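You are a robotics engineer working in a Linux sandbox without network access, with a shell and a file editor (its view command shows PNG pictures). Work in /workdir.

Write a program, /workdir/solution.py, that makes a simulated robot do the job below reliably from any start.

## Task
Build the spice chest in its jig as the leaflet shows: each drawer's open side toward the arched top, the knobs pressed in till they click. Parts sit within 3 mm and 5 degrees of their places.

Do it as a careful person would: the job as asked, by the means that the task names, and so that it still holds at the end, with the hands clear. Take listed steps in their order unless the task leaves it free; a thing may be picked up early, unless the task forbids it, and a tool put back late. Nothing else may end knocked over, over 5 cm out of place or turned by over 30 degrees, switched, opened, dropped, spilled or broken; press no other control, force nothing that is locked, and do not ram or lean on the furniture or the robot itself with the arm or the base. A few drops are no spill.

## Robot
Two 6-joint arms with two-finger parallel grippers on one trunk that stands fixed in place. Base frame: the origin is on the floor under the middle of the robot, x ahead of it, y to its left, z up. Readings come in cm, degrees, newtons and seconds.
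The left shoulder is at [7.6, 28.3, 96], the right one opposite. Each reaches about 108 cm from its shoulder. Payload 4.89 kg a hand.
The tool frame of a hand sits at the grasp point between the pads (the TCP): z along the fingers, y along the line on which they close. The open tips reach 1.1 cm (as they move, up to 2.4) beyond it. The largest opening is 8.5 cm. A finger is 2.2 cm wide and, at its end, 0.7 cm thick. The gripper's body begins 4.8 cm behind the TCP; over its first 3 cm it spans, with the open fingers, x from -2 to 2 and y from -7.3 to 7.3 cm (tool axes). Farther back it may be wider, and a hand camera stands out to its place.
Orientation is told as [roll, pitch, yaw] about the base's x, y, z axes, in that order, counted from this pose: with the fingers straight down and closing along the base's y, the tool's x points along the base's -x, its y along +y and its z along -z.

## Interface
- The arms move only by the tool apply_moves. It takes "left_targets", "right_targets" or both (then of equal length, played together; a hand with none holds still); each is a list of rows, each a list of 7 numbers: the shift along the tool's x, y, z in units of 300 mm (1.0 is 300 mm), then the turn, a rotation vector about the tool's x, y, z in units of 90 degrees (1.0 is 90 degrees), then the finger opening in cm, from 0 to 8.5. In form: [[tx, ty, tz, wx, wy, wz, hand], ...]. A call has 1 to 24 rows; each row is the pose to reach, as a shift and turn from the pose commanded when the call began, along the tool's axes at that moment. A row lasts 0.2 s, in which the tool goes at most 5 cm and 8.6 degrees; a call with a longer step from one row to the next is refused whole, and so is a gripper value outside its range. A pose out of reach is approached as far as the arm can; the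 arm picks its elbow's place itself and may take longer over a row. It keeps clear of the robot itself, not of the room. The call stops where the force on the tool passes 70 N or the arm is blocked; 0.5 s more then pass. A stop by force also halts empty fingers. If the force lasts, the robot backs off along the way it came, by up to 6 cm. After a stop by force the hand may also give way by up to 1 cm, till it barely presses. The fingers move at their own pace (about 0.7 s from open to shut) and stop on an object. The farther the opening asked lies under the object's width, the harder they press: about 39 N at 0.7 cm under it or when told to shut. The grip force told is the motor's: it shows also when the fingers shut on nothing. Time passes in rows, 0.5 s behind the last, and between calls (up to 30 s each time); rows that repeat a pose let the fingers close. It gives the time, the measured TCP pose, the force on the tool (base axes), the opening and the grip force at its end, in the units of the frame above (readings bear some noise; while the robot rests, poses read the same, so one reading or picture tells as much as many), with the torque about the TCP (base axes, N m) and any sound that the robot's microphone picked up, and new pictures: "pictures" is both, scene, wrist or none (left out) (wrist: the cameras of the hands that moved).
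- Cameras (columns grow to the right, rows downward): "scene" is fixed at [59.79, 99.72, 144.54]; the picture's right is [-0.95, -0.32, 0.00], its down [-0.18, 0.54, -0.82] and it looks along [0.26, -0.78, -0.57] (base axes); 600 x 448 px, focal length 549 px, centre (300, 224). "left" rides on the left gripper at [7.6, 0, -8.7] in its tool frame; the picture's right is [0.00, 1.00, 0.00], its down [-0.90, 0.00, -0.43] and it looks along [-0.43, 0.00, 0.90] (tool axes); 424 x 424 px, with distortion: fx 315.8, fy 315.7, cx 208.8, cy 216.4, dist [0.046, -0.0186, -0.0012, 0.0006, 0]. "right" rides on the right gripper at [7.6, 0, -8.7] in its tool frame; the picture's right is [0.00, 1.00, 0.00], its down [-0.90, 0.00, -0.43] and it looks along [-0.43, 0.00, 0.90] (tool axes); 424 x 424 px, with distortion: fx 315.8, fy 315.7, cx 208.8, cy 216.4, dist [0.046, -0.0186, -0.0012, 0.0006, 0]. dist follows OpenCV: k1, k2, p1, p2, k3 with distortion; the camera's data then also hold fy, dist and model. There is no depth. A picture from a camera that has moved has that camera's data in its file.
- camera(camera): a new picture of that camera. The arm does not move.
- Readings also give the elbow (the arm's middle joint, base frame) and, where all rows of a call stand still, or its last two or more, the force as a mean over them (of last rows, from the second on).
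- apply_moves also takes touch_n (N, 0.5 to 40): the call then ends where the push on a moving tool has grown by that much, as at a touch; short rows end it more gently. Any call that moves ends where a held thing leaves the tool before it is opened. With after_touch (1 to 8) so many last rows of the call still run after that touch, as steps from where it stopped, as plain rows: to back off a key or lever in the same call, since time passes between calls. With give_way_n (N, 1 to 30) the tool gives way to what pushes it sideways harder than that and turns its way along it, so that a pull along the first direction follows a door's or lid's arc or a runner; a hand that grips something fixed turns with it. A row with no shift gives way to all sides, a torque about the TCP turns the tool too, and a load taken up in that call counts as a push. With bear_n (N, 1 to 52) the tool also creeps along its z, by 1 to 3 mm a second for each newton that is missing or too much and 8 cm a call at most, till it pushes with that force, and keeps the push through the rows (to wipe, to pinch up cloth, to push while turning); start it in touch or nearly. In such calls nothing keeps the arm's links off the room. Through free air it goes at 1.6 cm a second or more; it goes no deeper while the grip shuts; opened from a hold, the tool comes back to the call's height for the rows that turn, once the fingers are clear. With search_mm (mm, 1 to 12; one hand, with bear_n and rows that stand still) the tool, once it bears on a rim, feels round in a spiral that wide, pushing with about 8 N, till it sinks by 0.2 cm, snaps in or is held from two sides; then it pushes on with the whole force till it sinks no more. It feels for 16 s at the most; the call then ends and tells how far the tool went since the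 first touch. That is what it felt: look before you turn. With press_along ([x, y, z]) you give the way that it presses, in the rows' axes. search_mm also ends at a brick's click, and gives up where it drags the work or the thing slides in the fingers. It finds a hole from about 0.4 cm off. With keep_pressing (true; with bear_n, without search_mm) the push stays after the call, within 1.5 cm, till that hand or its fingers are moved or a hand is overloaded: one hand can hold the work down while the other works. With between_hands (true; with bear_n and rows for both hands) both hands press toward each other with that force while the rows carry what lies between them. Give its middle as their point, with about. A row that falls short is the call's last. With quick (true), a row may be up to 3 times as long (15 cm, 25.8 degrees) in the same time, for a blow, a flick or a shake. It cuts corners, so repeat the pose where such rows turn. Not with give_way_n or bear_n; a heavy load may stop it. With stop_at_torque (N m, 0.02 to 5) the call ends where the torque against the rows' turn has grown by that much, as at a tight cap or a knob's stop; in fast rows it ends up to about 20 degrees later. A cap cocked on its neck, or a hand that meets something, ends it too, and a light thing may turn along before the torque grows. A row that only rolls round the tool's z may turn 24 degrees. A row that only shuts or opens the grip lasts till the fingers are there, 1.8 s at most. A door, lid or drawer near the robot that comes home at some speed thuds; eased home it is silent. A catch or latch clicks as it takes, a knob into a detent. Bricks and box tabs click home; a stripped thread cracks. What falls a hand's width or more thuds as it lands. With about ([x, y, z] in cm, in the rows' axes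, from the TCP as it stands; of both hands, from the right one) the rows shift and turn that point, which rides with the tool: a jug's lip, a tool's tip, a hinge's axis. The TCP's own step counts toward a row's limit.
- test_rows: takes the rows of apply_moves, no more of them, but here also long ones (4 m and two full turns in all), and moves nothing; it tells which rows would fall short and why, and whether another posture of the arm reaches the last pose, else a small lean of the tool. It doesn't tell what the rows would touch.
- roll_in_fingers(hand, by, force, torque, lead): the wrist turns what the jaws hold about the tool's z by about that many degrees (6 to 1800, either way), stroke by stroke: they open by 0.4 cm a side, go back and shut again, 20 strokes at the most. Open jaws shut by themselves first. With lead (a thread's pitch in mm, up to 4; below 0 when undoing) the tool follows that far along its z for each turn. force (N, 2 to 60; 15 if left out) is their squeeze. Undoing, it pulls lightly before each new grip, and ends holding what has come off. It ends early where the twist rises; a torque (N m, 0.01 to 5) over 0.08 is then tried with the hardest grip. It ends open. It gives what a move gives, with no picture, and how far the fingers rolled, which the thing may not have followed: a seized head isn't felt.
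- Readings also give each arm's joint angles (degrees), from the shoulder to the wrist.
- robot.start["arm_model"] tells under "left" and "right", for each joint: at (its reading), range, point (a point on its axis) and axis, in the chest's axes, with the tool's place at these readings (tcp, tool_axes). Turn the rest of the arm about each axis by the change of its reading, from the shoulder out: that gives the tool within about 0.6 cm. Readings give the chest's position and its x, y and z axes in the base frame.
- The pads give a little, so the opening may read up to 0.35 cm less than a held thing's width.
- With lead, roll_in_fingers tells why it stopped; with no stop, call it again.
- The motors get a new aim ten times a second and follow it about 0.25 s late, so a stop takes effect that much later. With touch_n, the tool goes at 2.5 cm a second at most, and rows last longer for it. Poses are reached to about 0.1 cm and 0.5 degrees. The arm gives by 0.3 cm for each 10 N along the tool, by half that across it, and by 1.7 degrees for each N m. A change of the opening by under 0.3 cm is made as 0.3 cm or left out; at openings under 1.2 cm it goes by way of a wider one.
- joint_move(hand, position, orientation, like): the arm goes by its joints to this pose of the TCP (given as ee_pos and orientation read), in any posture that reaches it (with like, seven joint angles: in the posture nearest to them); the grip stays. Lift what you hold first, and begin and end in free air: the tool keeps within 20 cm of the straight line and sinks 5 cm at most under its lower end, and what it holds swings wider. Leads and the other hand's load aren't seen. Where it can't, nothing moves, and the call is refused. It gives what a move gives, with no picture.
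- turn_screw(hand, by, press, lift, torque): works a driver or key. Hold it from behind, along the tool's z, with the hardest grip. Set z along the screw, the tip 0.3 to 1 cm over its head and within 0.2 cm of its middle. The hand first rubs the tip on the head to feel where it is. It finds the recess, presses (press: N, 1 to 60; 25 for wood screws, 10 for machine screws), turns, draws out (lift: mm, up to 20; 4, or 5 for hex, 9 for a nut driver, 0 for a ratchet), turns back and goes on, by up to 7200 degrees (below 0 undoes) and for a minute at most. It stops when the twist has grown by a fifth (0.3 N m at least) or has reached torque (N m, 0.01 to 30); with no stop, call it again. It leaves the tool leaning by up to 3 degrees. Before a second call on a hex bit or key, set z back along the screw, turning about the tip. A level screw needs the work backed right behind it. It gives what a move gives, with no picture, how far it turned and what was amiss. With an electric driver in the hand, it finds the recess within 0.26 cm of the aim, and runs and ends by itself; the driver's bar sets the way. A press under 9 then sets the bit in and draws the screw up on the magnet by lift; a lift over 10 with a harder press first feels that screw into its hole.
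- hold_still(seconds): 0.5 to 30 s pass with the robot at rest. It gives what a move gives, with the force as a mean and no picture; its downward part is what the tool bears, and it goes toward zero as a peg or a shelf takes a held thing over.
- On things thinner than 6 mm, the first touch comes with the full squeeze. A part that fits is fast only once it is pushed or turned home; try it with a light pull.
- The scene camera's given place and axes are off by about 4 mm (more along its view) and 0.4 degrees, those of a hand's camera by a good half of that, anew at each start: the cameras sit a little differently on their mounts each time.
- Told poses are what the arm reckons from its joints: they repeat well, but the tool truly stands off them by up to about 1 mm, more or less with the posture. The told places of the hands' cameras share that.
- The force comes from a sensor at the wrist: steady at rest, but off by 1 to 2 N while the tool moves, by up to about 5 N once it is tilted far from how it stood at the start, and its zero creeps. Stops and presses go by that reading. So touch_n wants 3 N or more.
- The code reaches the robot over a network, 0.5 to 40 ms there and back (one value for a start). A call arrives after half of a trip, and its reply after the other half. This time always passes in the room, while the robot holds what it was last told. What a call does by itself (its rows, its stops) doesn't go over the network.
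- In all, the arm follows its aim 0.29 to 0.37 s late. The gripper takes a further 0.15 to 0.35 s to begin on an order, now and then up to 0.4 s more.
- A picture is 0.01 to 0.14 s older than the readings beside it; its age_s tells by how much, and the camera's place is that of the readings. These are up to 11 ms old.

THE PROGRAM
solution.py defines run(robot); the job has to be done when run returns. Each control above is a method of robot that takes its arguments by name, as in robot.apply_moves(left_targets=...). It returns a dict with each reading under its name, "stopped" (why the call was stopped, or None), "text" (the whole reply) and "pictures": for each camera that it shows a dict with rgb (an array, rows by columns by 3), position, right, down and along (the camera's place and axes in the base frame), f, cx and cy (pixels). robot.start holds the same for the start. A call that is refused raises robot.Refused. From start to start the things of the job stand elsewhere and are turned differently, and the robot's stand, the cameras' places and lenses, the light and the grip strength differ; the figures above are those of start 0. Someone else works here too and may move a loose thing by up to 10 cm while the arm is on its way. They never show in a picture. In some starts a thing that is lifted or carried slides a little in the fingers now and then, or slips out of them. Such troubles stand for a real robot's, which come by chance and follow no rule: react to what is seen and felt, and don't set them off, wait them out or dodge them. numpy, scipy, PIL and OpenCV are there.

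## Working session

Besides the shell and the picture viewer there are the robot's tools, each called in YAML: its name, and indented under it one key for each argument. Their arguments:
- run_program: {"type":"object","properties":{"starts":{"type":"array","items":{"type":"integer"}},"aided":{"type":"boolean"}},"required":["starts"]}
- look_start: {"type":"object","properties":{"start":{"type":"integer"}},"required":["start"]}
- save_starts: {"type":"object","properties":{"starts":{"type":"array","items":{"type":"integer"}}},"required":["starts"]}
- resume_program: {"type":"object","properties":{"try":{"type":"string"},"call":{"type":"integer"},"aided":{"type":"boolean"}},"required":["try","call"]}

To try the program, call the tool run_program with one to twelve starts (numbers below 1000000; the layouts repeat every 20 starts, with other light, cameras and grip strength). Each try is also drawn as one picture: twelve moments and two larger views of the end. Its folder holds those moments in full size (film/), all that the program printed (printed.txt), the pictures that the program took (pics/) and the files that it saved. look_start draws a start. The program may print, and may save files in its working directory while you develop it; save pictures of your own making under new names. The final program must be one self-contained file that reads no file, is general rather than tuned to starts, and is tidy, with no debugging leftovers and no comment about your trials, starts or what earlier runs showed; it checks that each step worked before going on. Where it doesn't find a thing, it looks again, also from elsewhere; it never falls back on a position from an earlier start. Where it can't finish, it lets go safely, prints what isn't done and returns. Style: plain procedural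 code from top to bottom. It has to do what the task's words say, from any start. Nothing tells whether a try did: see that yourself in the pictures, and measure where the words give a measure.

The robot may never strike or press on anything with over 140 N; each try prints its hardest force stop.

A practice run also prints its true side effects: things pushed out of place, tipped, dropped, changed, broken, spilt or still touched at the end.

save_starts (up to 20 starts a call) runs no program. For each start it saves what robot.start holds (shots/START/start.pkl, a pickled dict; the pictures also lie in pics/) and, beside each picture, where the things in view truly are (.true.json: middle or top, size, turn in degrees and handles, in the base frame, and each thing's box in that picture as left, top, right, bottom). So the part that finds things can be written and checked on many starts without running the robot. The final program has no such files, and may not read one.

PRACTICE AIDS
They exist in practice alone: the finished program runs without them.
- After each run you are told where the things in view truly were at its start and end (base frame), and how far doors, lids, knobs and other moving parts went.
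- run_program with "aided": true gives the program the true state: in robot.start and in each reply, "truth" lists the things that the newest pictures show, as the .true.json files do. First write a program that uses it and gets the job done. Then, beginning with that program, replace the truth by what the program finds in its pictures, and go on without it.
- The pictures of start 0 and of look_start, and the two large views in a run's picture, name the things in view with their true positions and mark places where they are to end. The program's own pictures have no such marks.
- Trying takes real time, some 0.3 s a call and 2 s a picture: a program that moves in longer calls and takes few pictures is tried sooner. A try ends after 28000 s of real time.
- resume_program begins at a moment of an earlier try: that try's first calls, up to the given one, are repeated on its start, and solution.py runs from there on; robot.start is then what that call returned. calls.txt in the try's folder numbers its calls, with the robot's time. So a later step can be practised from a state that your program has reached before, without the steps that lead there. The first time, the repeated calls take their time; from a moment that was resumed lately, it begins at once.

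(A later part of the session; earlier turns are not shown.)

View /tmp/a.png

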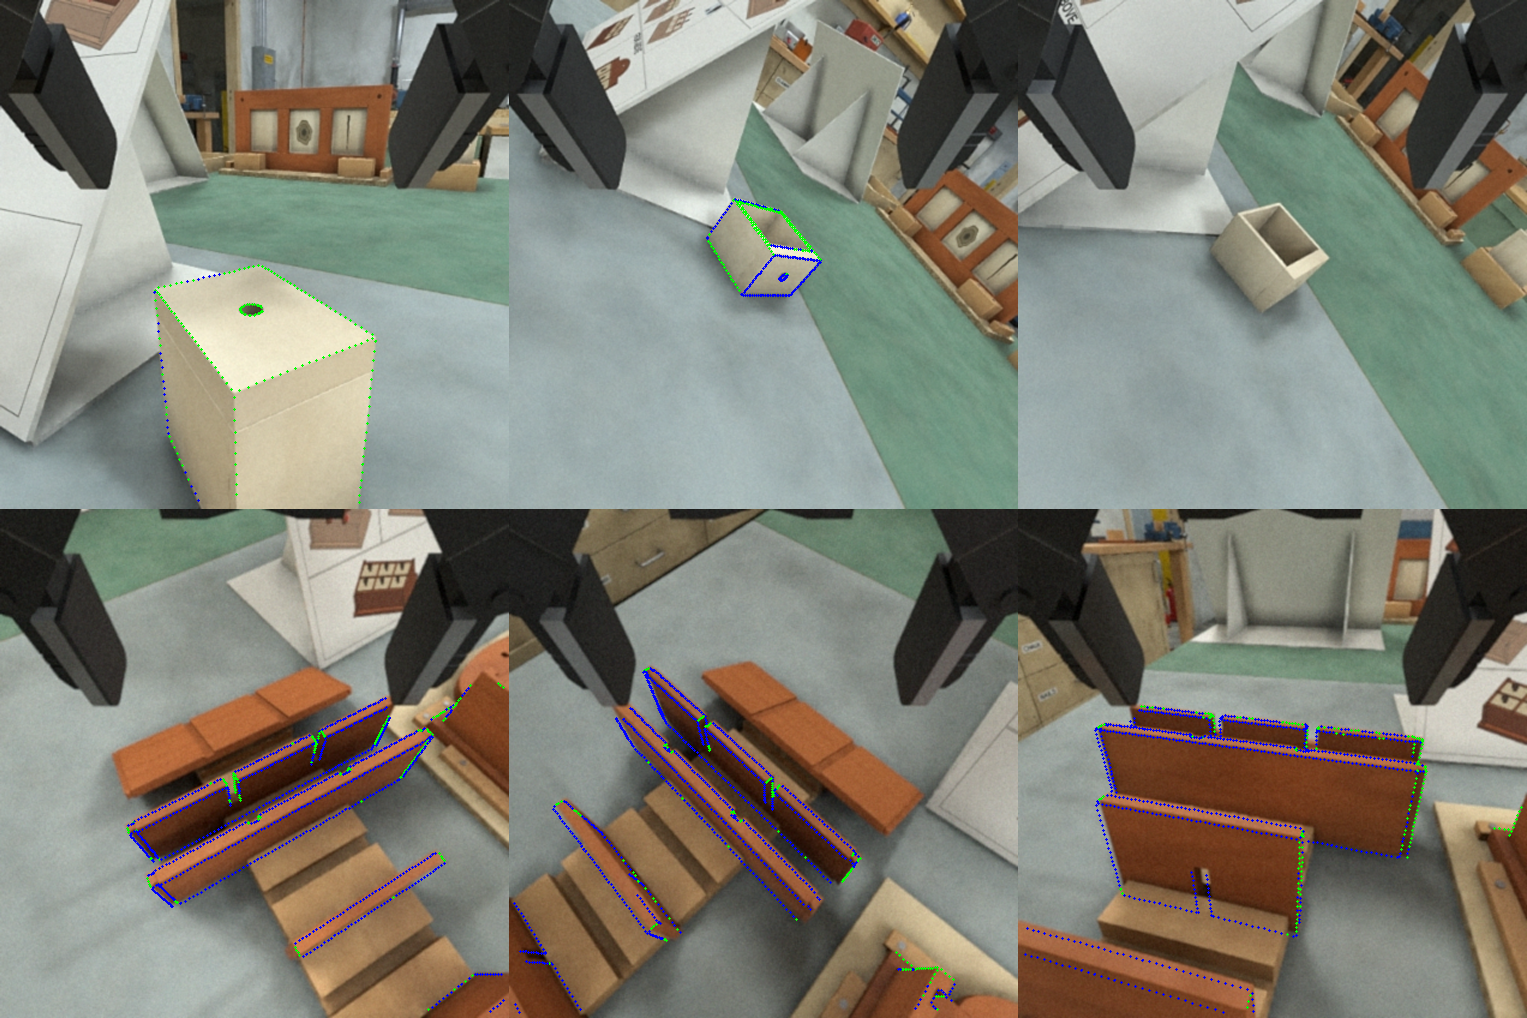

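```bash
cd /workdir/dev; wc -l p*.py; cat p1_core.py
```

```text
   237 p1_core.py
    55 p2_vision.py
   203 p3_fit.py
   111 p4_parts.py
   198 p5_plan.py
   193 p6_survey.py
   227 p6b_loose.py
    97 p6c_fallen.py
   151 p7_holds.py
   491 p8_steps.py
   166 p9_run.py
    16 pstat.py
  2145 total
import contextlib
import itertools

import cv2
import numpy as np
from scipy.linalg import block_diag
from scipy.optimize import linear_sum_assignment
from scipy.spatial.transform import Rotation

# Units are cm, degrees and newtons. A pose is a 4 x 4 matrix in the base frame.

# ---------------------------------------------------------------- poses

X, Y, Z = np.eye(3)
DOWN = np.diag([-1.0, 1.0, -1.0, 1.0])
S = {}


class Trouble(Exception):
    """A step that cannot be carried out as things stand."""


def unit(v):
    return np.asarray(v, float) / np.linalg.norm(v)


def shift(x=0.0, y=0.0, z=0.0):
    pose = np.eye(4)
    pose[:3, 3] = x, y, z
    return pose


def turn(axis, degrees=1.0):
    pose = np.eye(4)
    pose[:3, :3] = Rotation.from_rotvec(np.asarray(axis, float) * degrees, degrees=True).as_matrix()
    return pose


def inverse(pose):
    back = np.eye(4)
    back[:3, :3] = pose[:3, :3].T
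    back[:3, 3] = -pose[:3, :3].T @ pose[:3, 3]
    return back


def carry(pose, points):
    return np.asarray(points, float) @ pose[:3, :3].T + pose[:3, 3]


def rotvec(pose):
    return Rotation.from_matrix(pose[:3, :3]).as_rotvec(degrees=True)


def twist(step):
    return shift(*step[:3]) @ turn(np.degrees(step[3:]))


def untwist(pose):
    return np.r_[pose[:3, 3], np.radians(rotvec(pose))]


def heading(pose):
    return np.degrees(np.arctan2(pose[1, 0], pose[0, 0]))


def wrap(degrees):
    return (degrees + 180.0) % 360.0 - 180.0


def apart(a, b):
    """Distance and angle between two poses."""
    return np.linalg.norm(a[:3, 3] - b[:3, 3]), np.linalg.norm(rotvec(inverse(a) @ b))


def lifted(pose, height):
    return shift(z=height) @ pose


def upward(tool):
    """The steepest way up that runs along the pads."""
    return unit(Z - tool[2, 1] * tool[:3, 1])


# ---------------------------------------------------------------- arm kinematics

UPPER_ARM, FOREARM, WRIST_SIDE, WRIST_OUT, TOOL_LENGTH = 42.5, 39.2, 13.4, 10.0, 24.2
INWARD = {"left": -1.0, "right": 1.0}
OTHER = {"left": "right", "right": "left"}


def joints_of(hand, tool, least_bend=12.0):
    """Joint angles (swing, shoulder, elbow, pitch, side lean, spin) for a tool pose, or None."""
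    along = tool[:3, 2]
    wrist = tool[:3, 3] - TOOL_LENGTH * along - S["shoulder"][hand]
    far = np.hypot(wrist[0], wrist[1])
    if far < 25.0:
        return None
    swing = np.arctan2(wrist[1], wrist[0]) - np.arcsin(INWARD[hand] * WRIST_SIDE / far)
    out = np.array([np.cos(swing), np.sin(swing), 0.0])
    side = np.array([-out[1], out[0], 0.0])
    pitch = np.arctan2(along @ out, -along[2])
    lean = np.arcsin(np.clip(along @ side, -1, 1))
    axis = np.cos(pitch) * out + np.sin(pitch) * Z
    a, b = wrist @ out - WRIST_OUT * np.cos(pitch), wrist[2] - WRIST_OUT * np.sin(pitch)
    cosine = (a * a + b * b - UPPER_ARM ** 2 - FOREARM ** 2) / (2 * UPPER_ARM * FOREARM)
    if not -0.85 < cosine < np.cos(np.radians(least_bend)):
        return None
    elbow = np.arccos(cosine)
    shoulder = np.arctan2(a, b) - np.arctan2(FOREARM * np.sin(elbow), UPPER_ARM + FOREARM * cosine)
    spin = np.arctan2(-(tool[:3, 1] @ axis), -(tool[:3, 0] @ axis))
    joints = np.degrees([swing, shoulder, elbow, pitch, lean, spin])
    return joints if abs(joints[4]) < 68.0 and abs(joints[5]) < 172.0 else None


def arm_points(hand, joints):
    """The tool pose and the arm's joint centres for these joint angles."""
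    swing, shoulder, elbow, pitch, lean, spin = np.radians(joints)
    out = np.array([np.cos(swing), np.sin(swing), 0.0])
    side = np.array([-out[1], out[0], 0.0])
    knee = S["shoulder"][hand] + UPPER_ARM * (np.sin(shoulder) * out + np.cos(shoulder) * Z)
    end = knee + FOREARM * (np.sin(shoulder + elbow) * out + np.cos(shoulder + elbow) * Z)
    axis = np.cos(pitch) * out + np.sin(pitch) * Z
    first = end + INWARD[hand] * WRIST_SIDE * side
    wrist = first + WRIST_OUT * axis
    along = np.cos(lean) * (np.sin(pitch) * out - np.cos(pitch) * Z) + np.sin(lean) * side
    across = np.cross(axis, along)
    tool = np.eye(4)
    tool[:3, 0] = -np.cos(spin) * axis - np.sin(spin) * across
    tool[:3, 1] = np.cos(spin) * across - np.sin(spin) * axis
    tool[:3, 2] = along
    tool[:3, 3] = wrist + TOOL_LENGTH * along
    return tool, (knee, end, first, wrist)


# ---------------------------------------------------------------- moving

def begin(robot):
    S.update(robot=robot, reading=robot.start, command={}, grip={}, shoulder={}, fixtures={}, things=[], placed={}, lost=[],
             phantoms=[], views=[], heard="", mishaps=0, dice=np.random.default_rng(0),
             held={hand: None for hand in OTHER}, mount={hand: np.eye(4) for hand in OTHER},
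             bench={hand: (0, np.full(3, 170.0)) for hand in OTHER})
    for hand in OTHER:
        S["shoulder"][hand] = np.add(robot.start["chest position"], robot.start["arm_model"][hand]["point"][0])
        S["command"][hand] = tool_pose(hand)
        S["grip"][hand] = min(8.5, robot.start[hand + "_grip_width"])


def tool_pose(hand):
    pose = shift(*S["reading"][hand + "_ee_pos"])
    pose[:3, :3] = Rotation.from_euler("xyz", S["reading"][hand + "_orientation"], degrees=True).as_matrix()
    return pose @ DOWN


def opening(hand):
    return S["reading"][hand + "_grip_width"]


def force(hand):
    return np.array(S["reading"].get(hand + "_mean force") or S["reading"][hand + "_wrist_force"], float)


def torque(hand):
    return np.array(S["reading"][hand + "_wrist_torque"], float)


def play(hand, poses, **options):
    """Runs the tool through the poses, one to a row. Returns why it was stopped, or None."""
    for first in range(0, len(poses), 24):
        part = poses[first:first + 24]
        steps = [inverse(S["command"][hand]) @ pose for pose in part]
        rows = [[*(step[:3, 3] / 30.0), *(rotvec(step) / 90.0), S["grip"][hand]] for step in steps]
        S["reading"] = S["robot"].apply_moves(**{hand + "_targets": np.array(rows).tolist()}, **options)
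        S["heard"] += S["reading"].get("heard") or ""
        if S["reading"].get("heard") or "left the tool" in str(S["reading"]["stopped"]): dbg("EVENT", S["reading"].get("heard"), S["reading"]["stopped"], tool_pose(hand)[:3, 3], opening(hand))  #DBG
        if S["held"][hand] is not None:
            S["held"][hand]["pose"] = tool_pose(hand) @ inverse(S["held"][hand]["grasp"])
        if S["reading"]["stopped"] or "bear_n" in options or "give_way_n" in options:
            S["command"][hand] = tool_pose(hand)
            if "left the tool" in (S["reading"]["stopped"] or ""):
                raise Trouble("a part slipped out of the fingers")
            return S["reading"]["stopped"]
        S["command"][hand] = part[-1]
    return None


def line(start, goal, step=3.0):
    """Poses along the straight way between two poses."""
    distance, angle = apart(start, goal)
    count = max(1, int(np.ceil(max(distance / step, angle / 7.0))))
    spin = rotvec(inverse(start) @ goal)
    poses = []
    for part in np.arange(1, count + 1) / count:
        pose = start @ turn(spin, part)
        pose[:3, 3] = start[:3, 3] + part * (goal[:3, 3] - start[:3, 3])
        poses.append(pose)
    return poses


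def between(start, goal, hand, parts, straight):
    """Poses at these parts of the way on which all joints turn evenly. If straight, the grasp point keeps to the straight line."""
    first, last = joints_of(hand, start, 0.0), joints_of(hand, goal, 0.0)
    poses = np.array([arm_points(hand, first + part * (last - first))[0] for part in parts])
    if straight:
        poses[:, :3, 3] = start[:3, 3] + np.outer(parts, goal[:3, 3] - start[:3, 3])
    return list(poses)


def sweep(hand, start, goal, straight):
    """The rows of such a way, eased at both ends; None if it is out of reach."""
    if joints_of(hand, start, 0.0) is None or joints_of(hand, goal, 0.0) is None:
        return None
    probes = between(start, goal, hand, np.linspace(0, 1, 13), straight)
    joints = [joints_of(hand, pose, 0.0) for pose in probes]
    if straight and (any(angles is None for angles in joints) or np.abs(np.diff(joints, axis=0)).max() > 45.0):
        return None
    need = max(max(distance / 4.0, angle / 7.5) for distance, angle in map(apart, probes, probes[1:])) * 12
    speeds = np.array([0.35, 0.7] + [1.0] * max(0, int(np.ceil(need - 2.1))) + [0.7, 0.35])
    return between(start, goal, hand, np.cumsum(speeds)[:-1] / speeds.sum(), straight) + [goal]


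def settle(hand, poses, **options):
    """Plays a way and lets the arm come to rest. The reckoned command is drawn a little toward the reading."""
    stopped = play(hand, poses + poses[-1:] * 2, **options)
    if not stopped and max(np.divide(apart(tool_pose(hand), poses[-1]), (0.25, 0.7))) > 1:
        stopped = play(hand, poses[-1:] * 4)
    off = untwist(inverse(S["command"][hand]) @ tool_pose(hand))
    if np.linalg.norm(off[:3]) < 0.5:
        S["command"][hand] = S["command"][hand] @ twist(0.25 * off)
    return stopped


def set_grip(hand, width):
    S["grip"][hand] = float(np.clip(width, 0.0, 8.5))
    play(hand, [S["command"][hand]] * 3)
    return opening(hand)
```

```bash
cd /workdir/dev; cat p5_plan.py p7_holds.py
```

```text
# ---------------------------------------------------------------- keeping clear

def hand_balls(width):
    """Balls (x, y, z, radius) that wrap the gripper, in its own axes."""
    tip, pad = tip_reach(width), width / 2
    finger = [(x, pad + 0.35, tip - 0.35, 0.35) for x in (-0.7, 0, 0.7)] + [(x, pad + 0.35, tip, 0) for x in (-1.1, 1.1)]
    finger += [(x, pad + 0.65, tip - back, 0.65) for x in (-0.5, 0.5) for back in (1.2, 2.0, 2.8, 3.6)]
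    finger += [(x, pad + 1.6, tip - 5.2, 1.5) for x in (-0.6, 0.6)]
    finger += [(0, (pad + 2.3) * (1 - part) + 6.0 * part, (tip - 5.2) * (1 - part) - 8.0 * part, 1.7) for part in (0.3, 0.65, 1)]
    balls = finger + [(x, -y, z, r) for x, y, z, r in finger] + [(0, y, -7.0, 2.4) for y in (-2.5, 0, 2.5)]
    balls += [(x, y, -11.4, 2.0) for x, y, _ in circle(0, 0, 0, 2.3, 6)]
    balls += [(8.2, 0, -10.0, 2.4), (5.5, 0, -11.5, 1.3), (-4.4, 0, -9.6, 2.3), (-4.4, 0, -11.5, 2.3)]
    return np.array(balls + [(0, 0, z, 4.6) for z in (-14.5, -18.0, -21.0, -24.2, -27.0)])


def arm_balls(hand, tool, width, least_bend=0.0):
    joints = joints_of(hand, tool, least_bend)
    if joints is None:
        return None
    knee, end, first, wrist = arm_points(hand, joints)[1]
    links = [knee + (end - knee) * part for part in np.linspace(0, 1, 9)]
    links += [end + (first - end) * part for part in (-0.15, 0.35, 0.7)]
    links += [first + (wrist - first) * part for part in (-0.3, 0.1, 0.5)]
    balls = hand_balls(width)
    return np.vstack([np.c_[carry(tool, balls[:, :3]), balls[:, 3]], np.c_[links, np.full(len(links), 5.2)]])


def hull_of(thing, margin=0.0):
    return thing["pose"] @ thing["hull"][0], thing["hull"][1] + margin


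def obstacles(hand, skip=(), booked=()):
    """What this arm has to keep clear of: boxes, and the other arm as it stands and in the booked poses."""
    skip = [*skip, S["held"][hand]]
    boxes = [b for name, b in S["fixtures"].items() if not any(name == s for s in skip if isinstance(s, str))]
    boxes += [hull_of(thing, 0.0 if thing["kind"] in BOARDS or "place" in thing else 0.2)
              for thing in S["things"] if not any(thing is s for s in skip)]
    other = [arm_balls(OTHER[hand], pose, S["grip"][OTHER[hand]]) for pose in (S["command"][OTHER[hand]], *booked)]
    other = np.vstack([balls for balls in other if balls is not None] + [[0, 0, -100, 0]])
    return np.array([inverse(pose) for pose, _ in boxes]), np.array([half for _, half in boxes]), other


def box_gaps(points, backs, halves):
    """The distance of each point from the nearest box, negative inside it."""
    over = np.abs(points @ backs[:, :3, :3].transpose(0, 2, 1) + backs[:, None, :3, 3]) - halves[:, None]
    return (np.linalg.norm(np.maximum(over, 0), axis=2) + np.minimum(over.max(2), 0)).min(0)


def ball_gap(balls, others):
    return (np.linalg.norm(balls[:, None, :3] - others[:, :3], axis=2) - balls[:, 3:] - others[:, 3]).min()


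def clearance(hand, tool, width, room, load=None, least_bend=0.0, ignore_other=False):
    """The arm's least distance from anything in this pose; far below zero where it is out of reach."""
    balls = arm_balls(hand, tool, width, least_bend)
    if balls is None:
        return -99.0
    if load is not None:
        balls = np.vstack([balls, np.c_[carry(tool, load), np.full(len(load), 0.8)]])
    backs, halves, other = room
    least = (box_gaps(balls[:, :3], backs, halves) - balls[:, 3]).min()
    return least if ignore_other else min(least, ball_gap(balls, other) - 2.5)


def load_points(hand):
    """Points over what the hand holds, in the tool's axes, also as it would hang after sliding a little."""
    part = S["held"][hand]
    if part is None:
        return None
    middle, half = part["hull"]
    grid = itertools.product(*[np.linspace(-h, h, max(2, int(h * 1.2) + 1)) for h in half])
    grid = np.array(list(grid))
    return carry(inverse(part["grasp"]) @ middle, np.vstack([grid, grid - 2.0 * part["pose"][2, :3]]))


def drawn_back(hand, pose, height):
    """The pose raised by that much, and brought in toward the shoulder as far as the reach demands."""
    inward = unit((S["shoulder"][hand] - pose[:3, 3]) * (1, 1, 0))
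    for back in np.arange(0, 12.0, 0.2):
        raised = shift(*(inward * back + height * Z)) @ pose
        if joints_of(hand, raised, 10.0) is not None:
            return raised
    return pose


def routes(hand, start, goal):
    """Ways from the start to the goal as (straight, poses on the way). A part is carried straight, and low for as long as can be."""
    top, direct, roundabout = max(start[2, 3], goal[2, 3]), [[]], []
    for height in (0, 3, 7, 12, 18, 25):
        ups = [drawn_back(hand, pose, top + height - pose[2, 3]) for pose in (start, goal)]
        direct += [ups[:1], ups[1:], ups]
    for height in (6, 14):
        escapes = [start @ shift(z=-8.0), shift(y=-10.0 * INWARD[hand]) @ start, shift(x=-10.0) @ start]
        roundabout += [[escape, drawn_back(hand, escape, height), drawn_back(hand, goal, height)] for escape in escapes]
        roundabout += [[drawn_back(hand, start, height), rest_pose(hand, 62.0, 35.0), drawn_back(hand, goal, height)]]
    across, rise = (goal - start)[:2, 3], top - start[2, 3]
    lows = [shift(*unit(across) * far) @ start for far in np.arange(np.linalg.norm(across) - 6.0, 2.0, -2.5) if rise > 5.0]
    carried = [[low, lifted(low, rise)] for low in lows] + direct[:10] if S["held"][hand] else []
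    return [(True, route) for route in carried] + [(False, route) for route in direct + roundabout]


def way_to(hand, goal):
    """The rows of a free way to the goal, or None."""
    start, room, load, width = S["command"][hand], obstacles(hand), load_points(hand), S["grip"][hand]
    need = min(0.5, *(clearance(hand, pose, width, room, load) - 0.05 for pose in (start, goal)))
    if clearance(hand, goal, width, room, load) < -0.3:
        return None
    for straight, route in routes(hand, start, goal):
        stops = [start] + [pose for pose in route if min(apart(pose, start)[0], apart(pose, goal)[0]) > 0.5] + [goal]
        legs = [sweep(hand, a, b, straight) for a, b in zip(stops, stops[1:])]
        if all(leg is not None for leg in legs):
            poses = sum(legs, [])
            if all(clearance(hand, pose, width, room, load) >= need for pose in poses):
                if load is not None: dbg("carry", S["held"][hand]["kind"], straight, len(route), start[:3, 3], stops[1][:3, 3], min(p[0, 3] for p in poses), max(p[2, 3] for p in poses), len(poses))  #DBG
                return poses
    return None


def rest_pose(hand, x=52.0, y=50.0):
    return shift(x, -INWARD[hand] * y, 104.0) @ DOWN


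def travel(hand, goal):
    """Brings the hand to the pose through free air; the other arm gives way if it has to."""
    way, balls = way_to(hand, goal), arm_balls(hand, goal, S["grip"][hand])
    if balls is not None and S["held"][OTHER[hand]] is None and (way is None or ball_gap(balls, obstacles(hand)[2]) < 4.0):
        retreat = way_to(OTHER[hand], rest_pose(OTHER[hand]))
        if retreat is not None:
            settle(OTHER[hand], retreat)
            way = way_to(hand, goal)
    if way is None:
        raise Trouble(f"the {hand} arm has no free way")
    stopped = settle(hand, way)
    if stopped or apart(tool_pose(hand), goal)[0] > 1.0:
        raise Trouble(f"the {hand} arm stopped on its way: {stopped}")


# ---------------------------------------------------------------- looking

LENS = shift(7.55, 0.0, -8.73) @ turn(Y, -25.47) @ turn(Z, 90.0)


def look(name):
    picture = S["robot"].camera(camera=name)["pictures"][name]
    view = make_view(name, picture)
    for hand in OTHER:
        view["blockers"] += hand_boxes(tool_pose(hand), opening(hand))
    keep(view, picture)  #DBG
    return view


def eye_pose(target, distance, yaw, tilt, roll=0.0):
    """The tool pose whose camera looks at the target, leaning from straight down by tilt toward yaw."""
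    stance = turn(Z, yaw) @ turn(X, roll) @ turn(Y, 25.47 - tilt) @ DOWN
    camera = stance @ LENS
    return shift(*(np.asarray(target) - camera[:3, 2] * distance - camera[:3, 3])) @ stance


def look_from(hand, tools, target, booked=(), screens=()):
    """A picture of the target from the first of these tool poses that the arm can take, or None."""
    room = obstacles(hand, booked=booked)
    for tool in tools:
        if (clearance(hand, tool, 8.5, room, None, 20.0, not booked) > 1.0
                and not hidden((tool @ LENS)[:3, 3], np.array([target]), list(screens), 0.1)[0]):
            try:
                if S["grip"][hand] < 8.5:
                    set_grip(hand, 8.5)
                travel(hand, tool)
            except Trouble:
                continue
            return look(hand)
    return None


def look_at(hand, target, distance, yaws, tilts, rolls=(0,), booked=(), screens=()):
    choices = itertools.product((0, 4, 9), rolls, tilts, yaws)
    return look_from(hand, (eye_pose(target, distance + more, yaw, tilt, roll) for more, roll, tilt, yaw in choices), target, booked, screens)


def look_closely(target, wish, earlier, screens, distances=(20, 27, 36)):
    """A close picture from a new direction; wish gives the cost of each direction from the target to the camera."""
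    hand = min(OTHER, key=lambda hand: np.linalg.norm(target - S["shoulder"][hand]))
    options = []
    for turned, tilt, roll, distance in itertools.product(range(-90, 91, 15), range(10, 61, 10), (0, -20, 20, -35, 35), distances):
        tool = eye_pose(target, distance, bearing(hand, target) + turned, tilt, roll)
        sight = -(tool @ LENS)[:3, 2]
        alike = sum(max(0.0, -sight @ view["told"][:3, 2] - 0.8) for view in earlier)
        change = 0.3 * S["mishaps"] * S["dice"].random()
        options.append((wish(sight) + 5 * alike + change + abs(turned) / 400 + abs(roll) / 150 + distance / 25, tool))
    return look_from(hand, [tool for _, tool in sorted(options, key=lambda option: option[0])], target, screens=screens)


def bearing(hand, point):
    """The direction from the shoulder to a point."""
    way = np.asarray(point)[:2] - S["shoulder"][hand][:2]
    return np.degrees(np.arctan2(way[1], way[0]))


# ---------------------------------------------------------------- choosing holds

DROP = 3.1


def holds(kind):
    """Ways to hold a drawer or a knob: how awkward it is, the tool's pose in the part's axes, the part's width."""
    ways = []
    for tilt, flip in itertools.product(np.arange(-180, 180, 7.5), (0, 180)):
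        stance = turn(Y, tilt) @ turn(Z, flip) @ DOWN
        if kind == "drawer":
            middle = shift(z=-1.5 if abs(tilt) < 90 else 1.5 - DRAWER[2])
            ways += [(bother, middle @ turn(Z, yaw) @ stance @ shift(z=0.9 - tip_reach(width)), width)
                     for bother, yaw, width in ((0.0, 90, 2 * DRAWER[0]), (0.8, 0, 2 * DRAWER[1]))]
        elif tilt >= 0:
            spots = [(0.0, 0, 0.85), (0.3, 0.48, 0.62), (0.3, -0.48, 0.62)] + [(2.0, x, 0.25) for x in (0.55, -0.55) if tilt > 120]
            ways += [(bother, stance @ shift(x, 0, z - tip_reach(2.0)), 2.0) for bother, x, z in spots]
    return ways


def same_poses(kind, pose):
    """A knob looks the same however it is turned about its peg: the turns at which fingers can close on it level."""
    if kind != "knob":
        return [pose]
    if abs(pose[2, 2]) > 0.85:
        return [pose @ turn(Z, spin) for spin in range(0, 360, 15)]
    return [pose @ turn(Z, np.degrees(np.arctan2(pose[2, 1], pose[2, 0])))]


def strain(hand, tool):
    """How awkward a tool pose is for the arm."""
    joints = joints_of(hand, tool, 15.0) if tool[2, 2] < -0.45 else None
    if joints is None:
        return np.inf
    return (np.degrees(np.arccos(min(1, -tool[2, 2]))) / 40) ** 2 + 3 * np.exp((10 - joints[2]) / 12) + (joints[4] / 55) ** 4 + (joints[5] / 150) ** 4


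def open_width(width):
    return min(8.5, width + 1.4)


def rough_holds(part):
    """Holds askew to the part as it lies, or only on its near end, which will do to move it to a better spot."""
    ways, standard = [], holds(part["kind"])
    lying = same_poses(part["kind"], part["pose"])[0]
    moves = [(0, 0), (0.5, 0), (-0.5, 0)] + [(x, z) for x in (0, 1.5, -1.5) for z in (1.5, 3.0, 4.0)] * (part["kind"] == "drawer")
    for skew in range(-75, 91, 15):
        askew = inverse(lying) @ spun(dict(part, pose=lying), skew)
        for bother, grasp, width in standard:
            for x, z in moves if (lying @ askew @ grasp)[2, 2] < -0.45 else ():
                tool = askew @ grasp @ shift(x, 0, -z)
                points = carry(inverse(tool), part["edges"][:, :3])
                between = points[(np.abs(points[:, 0]) < 1.4) & (points[:, 2] < 3.0), 1]
                pinched = points[(np.abs(points[:, 0]) < 1.0) & (points[:, 2] < tip_reach(width) - 0.4), 1]
                if len(pinched) and np.ptp(between) < 7.8 and (not z or np.ptp(pinched) > np.ptp(between) - 0.5):
                    ways.append((bother + 2 * abs(np.sin(np.radians(2 * skew))) + 2 * abs(x) + 2 * z,
                                 tool @ shift(0, (between.max() + between.min()) / 2), np.ptp(between)))
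    return ways


def board_holds(part):
    """Holds on a board however it lies: by its faces at any edge, or across its width."""
    (middle, size), (length, half, height), ways = part["hull"], BOARDS[part["kind"]], []
    for tilt, flip, along in itertools.product(range(-60, 61, 15), (0, 180), (0, 0.3, -0.3, 0.6, -0.6, 0.8, -0.8, 0.95, -0.95)):
        rims = [(turn(Y, 90 * k), size[::2][k % 2], size[::2][1 - k % 2]) for k in range(4)]
        tips = [(1.2 * (3 - depth), way @ shift(along * span, 0, reach - depth), 2 * half) for way, span, reach in rims for depth in (3, 2, 1)]
        tips += [(abs(tilt) / 15 + 6 * abs(above), turn(X, face) @ shift(along * length, 0, above - half + 1.1 * abs(np.sin(np.radians(tilt)))), height)
                 for face in (90, -90) for above in (-0.3, 0.15, 0.45) if abs(tilt) < 50]
        for bother, tip, width in tips:
            grasp = middle @ tip @ turn(Y, tilt) @ turn(Z, flip) @ DOWN @ shift(z=-tip_reach(width))
            balls = hand_balls(open_width(width))
            if np.all(box_gaps(carry(grasp, balls[:, :3]), inverse(middle)[None], size[None]) > balls[:, 3] + 0.1):
                ways.append((bother + 4 * abs(along) + abs(tilt) / 45 + 8 * (not can_stand(grasp)), grasp, width))
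    return ways


def can_stand(grasp):
    """Whether a board in this hold can be stood on its lower edge."""
    return grasp[2, 2] < -0.49


def usable(part, pose, rise=0.0, among=None, ways=None):
    """The holds that an arm can take on the part in this pose, and that much higher, as {(hand, number): (cost, pose)}."""
    poses, found = same_poses(part["kind"], pose)[:1 if ways else None], {}
    ways = ways or holds(part["kind"])
    rooms = {hand: obstacles(hand, [part]) for hand in OTHER}
    for hand, number in itertools.product(OTHER, range(len(ways))) if among is None else among:
        bother, grasp, width = ways[number]
        costs = [strain(hand, pose @ grasp) for pose in poses]
        for best in np.argsort(costs)[:8]:
            tool = poses[best] @ grasp
            if costs[best] < np.inf and joints_of(hand, lifted(tool, rise), 12.0) is not None and all(
                    clearance(hand, shift(*z * upward(tool)) @ tool, w, rooms[hand], ignore_other=True) > 0.05
                    for z, w in ((0, open_width(width)), (0, width), (3, open_width(width)))):
                found[hand, number] = costs[best] + bother / 2 + 0.3 * S["mishaps"] * S["dice"].random(), poses[best]
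                break
    return found


def seat_holds(part, place, among=None):
    """The holds with which the part can be set into its place and let go there."""
    low, rise = (DROP, CHEST_HEIGHT - DROP + 1.0) if part["kind"] == "drawer" else (0.3, 2.0)
    return {key: (cost, lifted(pose, -low)) for key, (cost, pose) in usable(part, lifted(seat_of(part, place), low), rise, among).items()}


def best_of(first, second):
    """The cost and the key of the cheapest hold that is in both collections."""
    return min([(first[key][0] + second[key][0], key) for key in first if key in second], default=(np.inf, None))


def pairing(parts, places):
    """Shares the places out so that few parts need a second hold. Returns (cost, part, place), the easiest first."""
    picks = [usable(part, part["pose"]) for part in parts]
    seats = [seat_holds(parts[0], place, set().union(*picks)) for place in places]
    costs = np.array([[min(best_of(pick, seat)[0], 20.0) if pick else 50.0 for seat in seats] for pick in picks])
    dbg("pairing", costs.round(0).tolist())  #DBG
    return sorted([(costs[i, j], parts[i], places[j]) for i, j in zip(*linear_sum_assignment(costs))], key=lambda entry: entry[0])


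def free_spots(part):
    """Places on the bench with room all round, the handiest first."""
    spots = carry(S["back"]["pose"], [(x, y, -BACK_TOP) for x in np.arange(-18, 16, 3.0) for y in np.arange(-51, 52, 3.0)])
    backs, halves, _ = obstacles("left", [part, "bench"])
    room, best = (4.0, (-15, 20, 0)) if part["kind"] in BOARDS else (np.linalg.norm(part["hull"][1][:2]) + 3.5, (-8, -20, 0))
    spots = spots[box_gaps(spots + 0.5 * Z, backs, halves) > room]
    chosen = []
    for spot in spots[np.argsort(np.linalg.norm(spots - carry(S["back"]["pose"], best), axis=1))]:
        if all(np.linalg.norm(spot - other) > 7 for other in chosen):
            chosen.append(spot)
    return chosen[:16]


def resting_place(part, picks, seats):
    """Where to put the part down with one of the picks, so that one of the seat's holds can take it from there."""
    if not picks:
        return None, None
    ways = holds(part["kind"])
    picks, seats = ({key: among[key] for key in sorted(among, key=lambda key: among[key][0])[:24]} for among in (picks, seats))
    for rest in [way for _, group in rests(part["kind"]) for way in group if way[2, 2] > -0.1 and (part["kind"] != "knob" or way[2, 2] < 0.5)]:
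        options = []
        for order, spot in enumerate(free_spots(part)):
            for yaw in range(0, 360, 15):
                pose = same_poses(part["kind"], shift(*spot) @ turn(Z, yaw) @ rest)[0]
                costs = [min([among[hand, n][0] + strain(hand, pose @ ways[n][1]) for hand, n in among], default=0.0) for among in (picks, seats)]
                options.append((sum(costs) + 0.05 * order, pose))
        for cost, pose in sorted(options, key=lambda option: option[0])[:60]:
            if cost < np.inf:
                key = best_of(picks, usable(part, lifted(pose, 0.05), 4.0, picks))[1]
                if key and (not seats or usable(part, pose, 4.0, seats)):
                    return key, pose
    return resting_place(part, picks, {}) if seats else (None, None)
```

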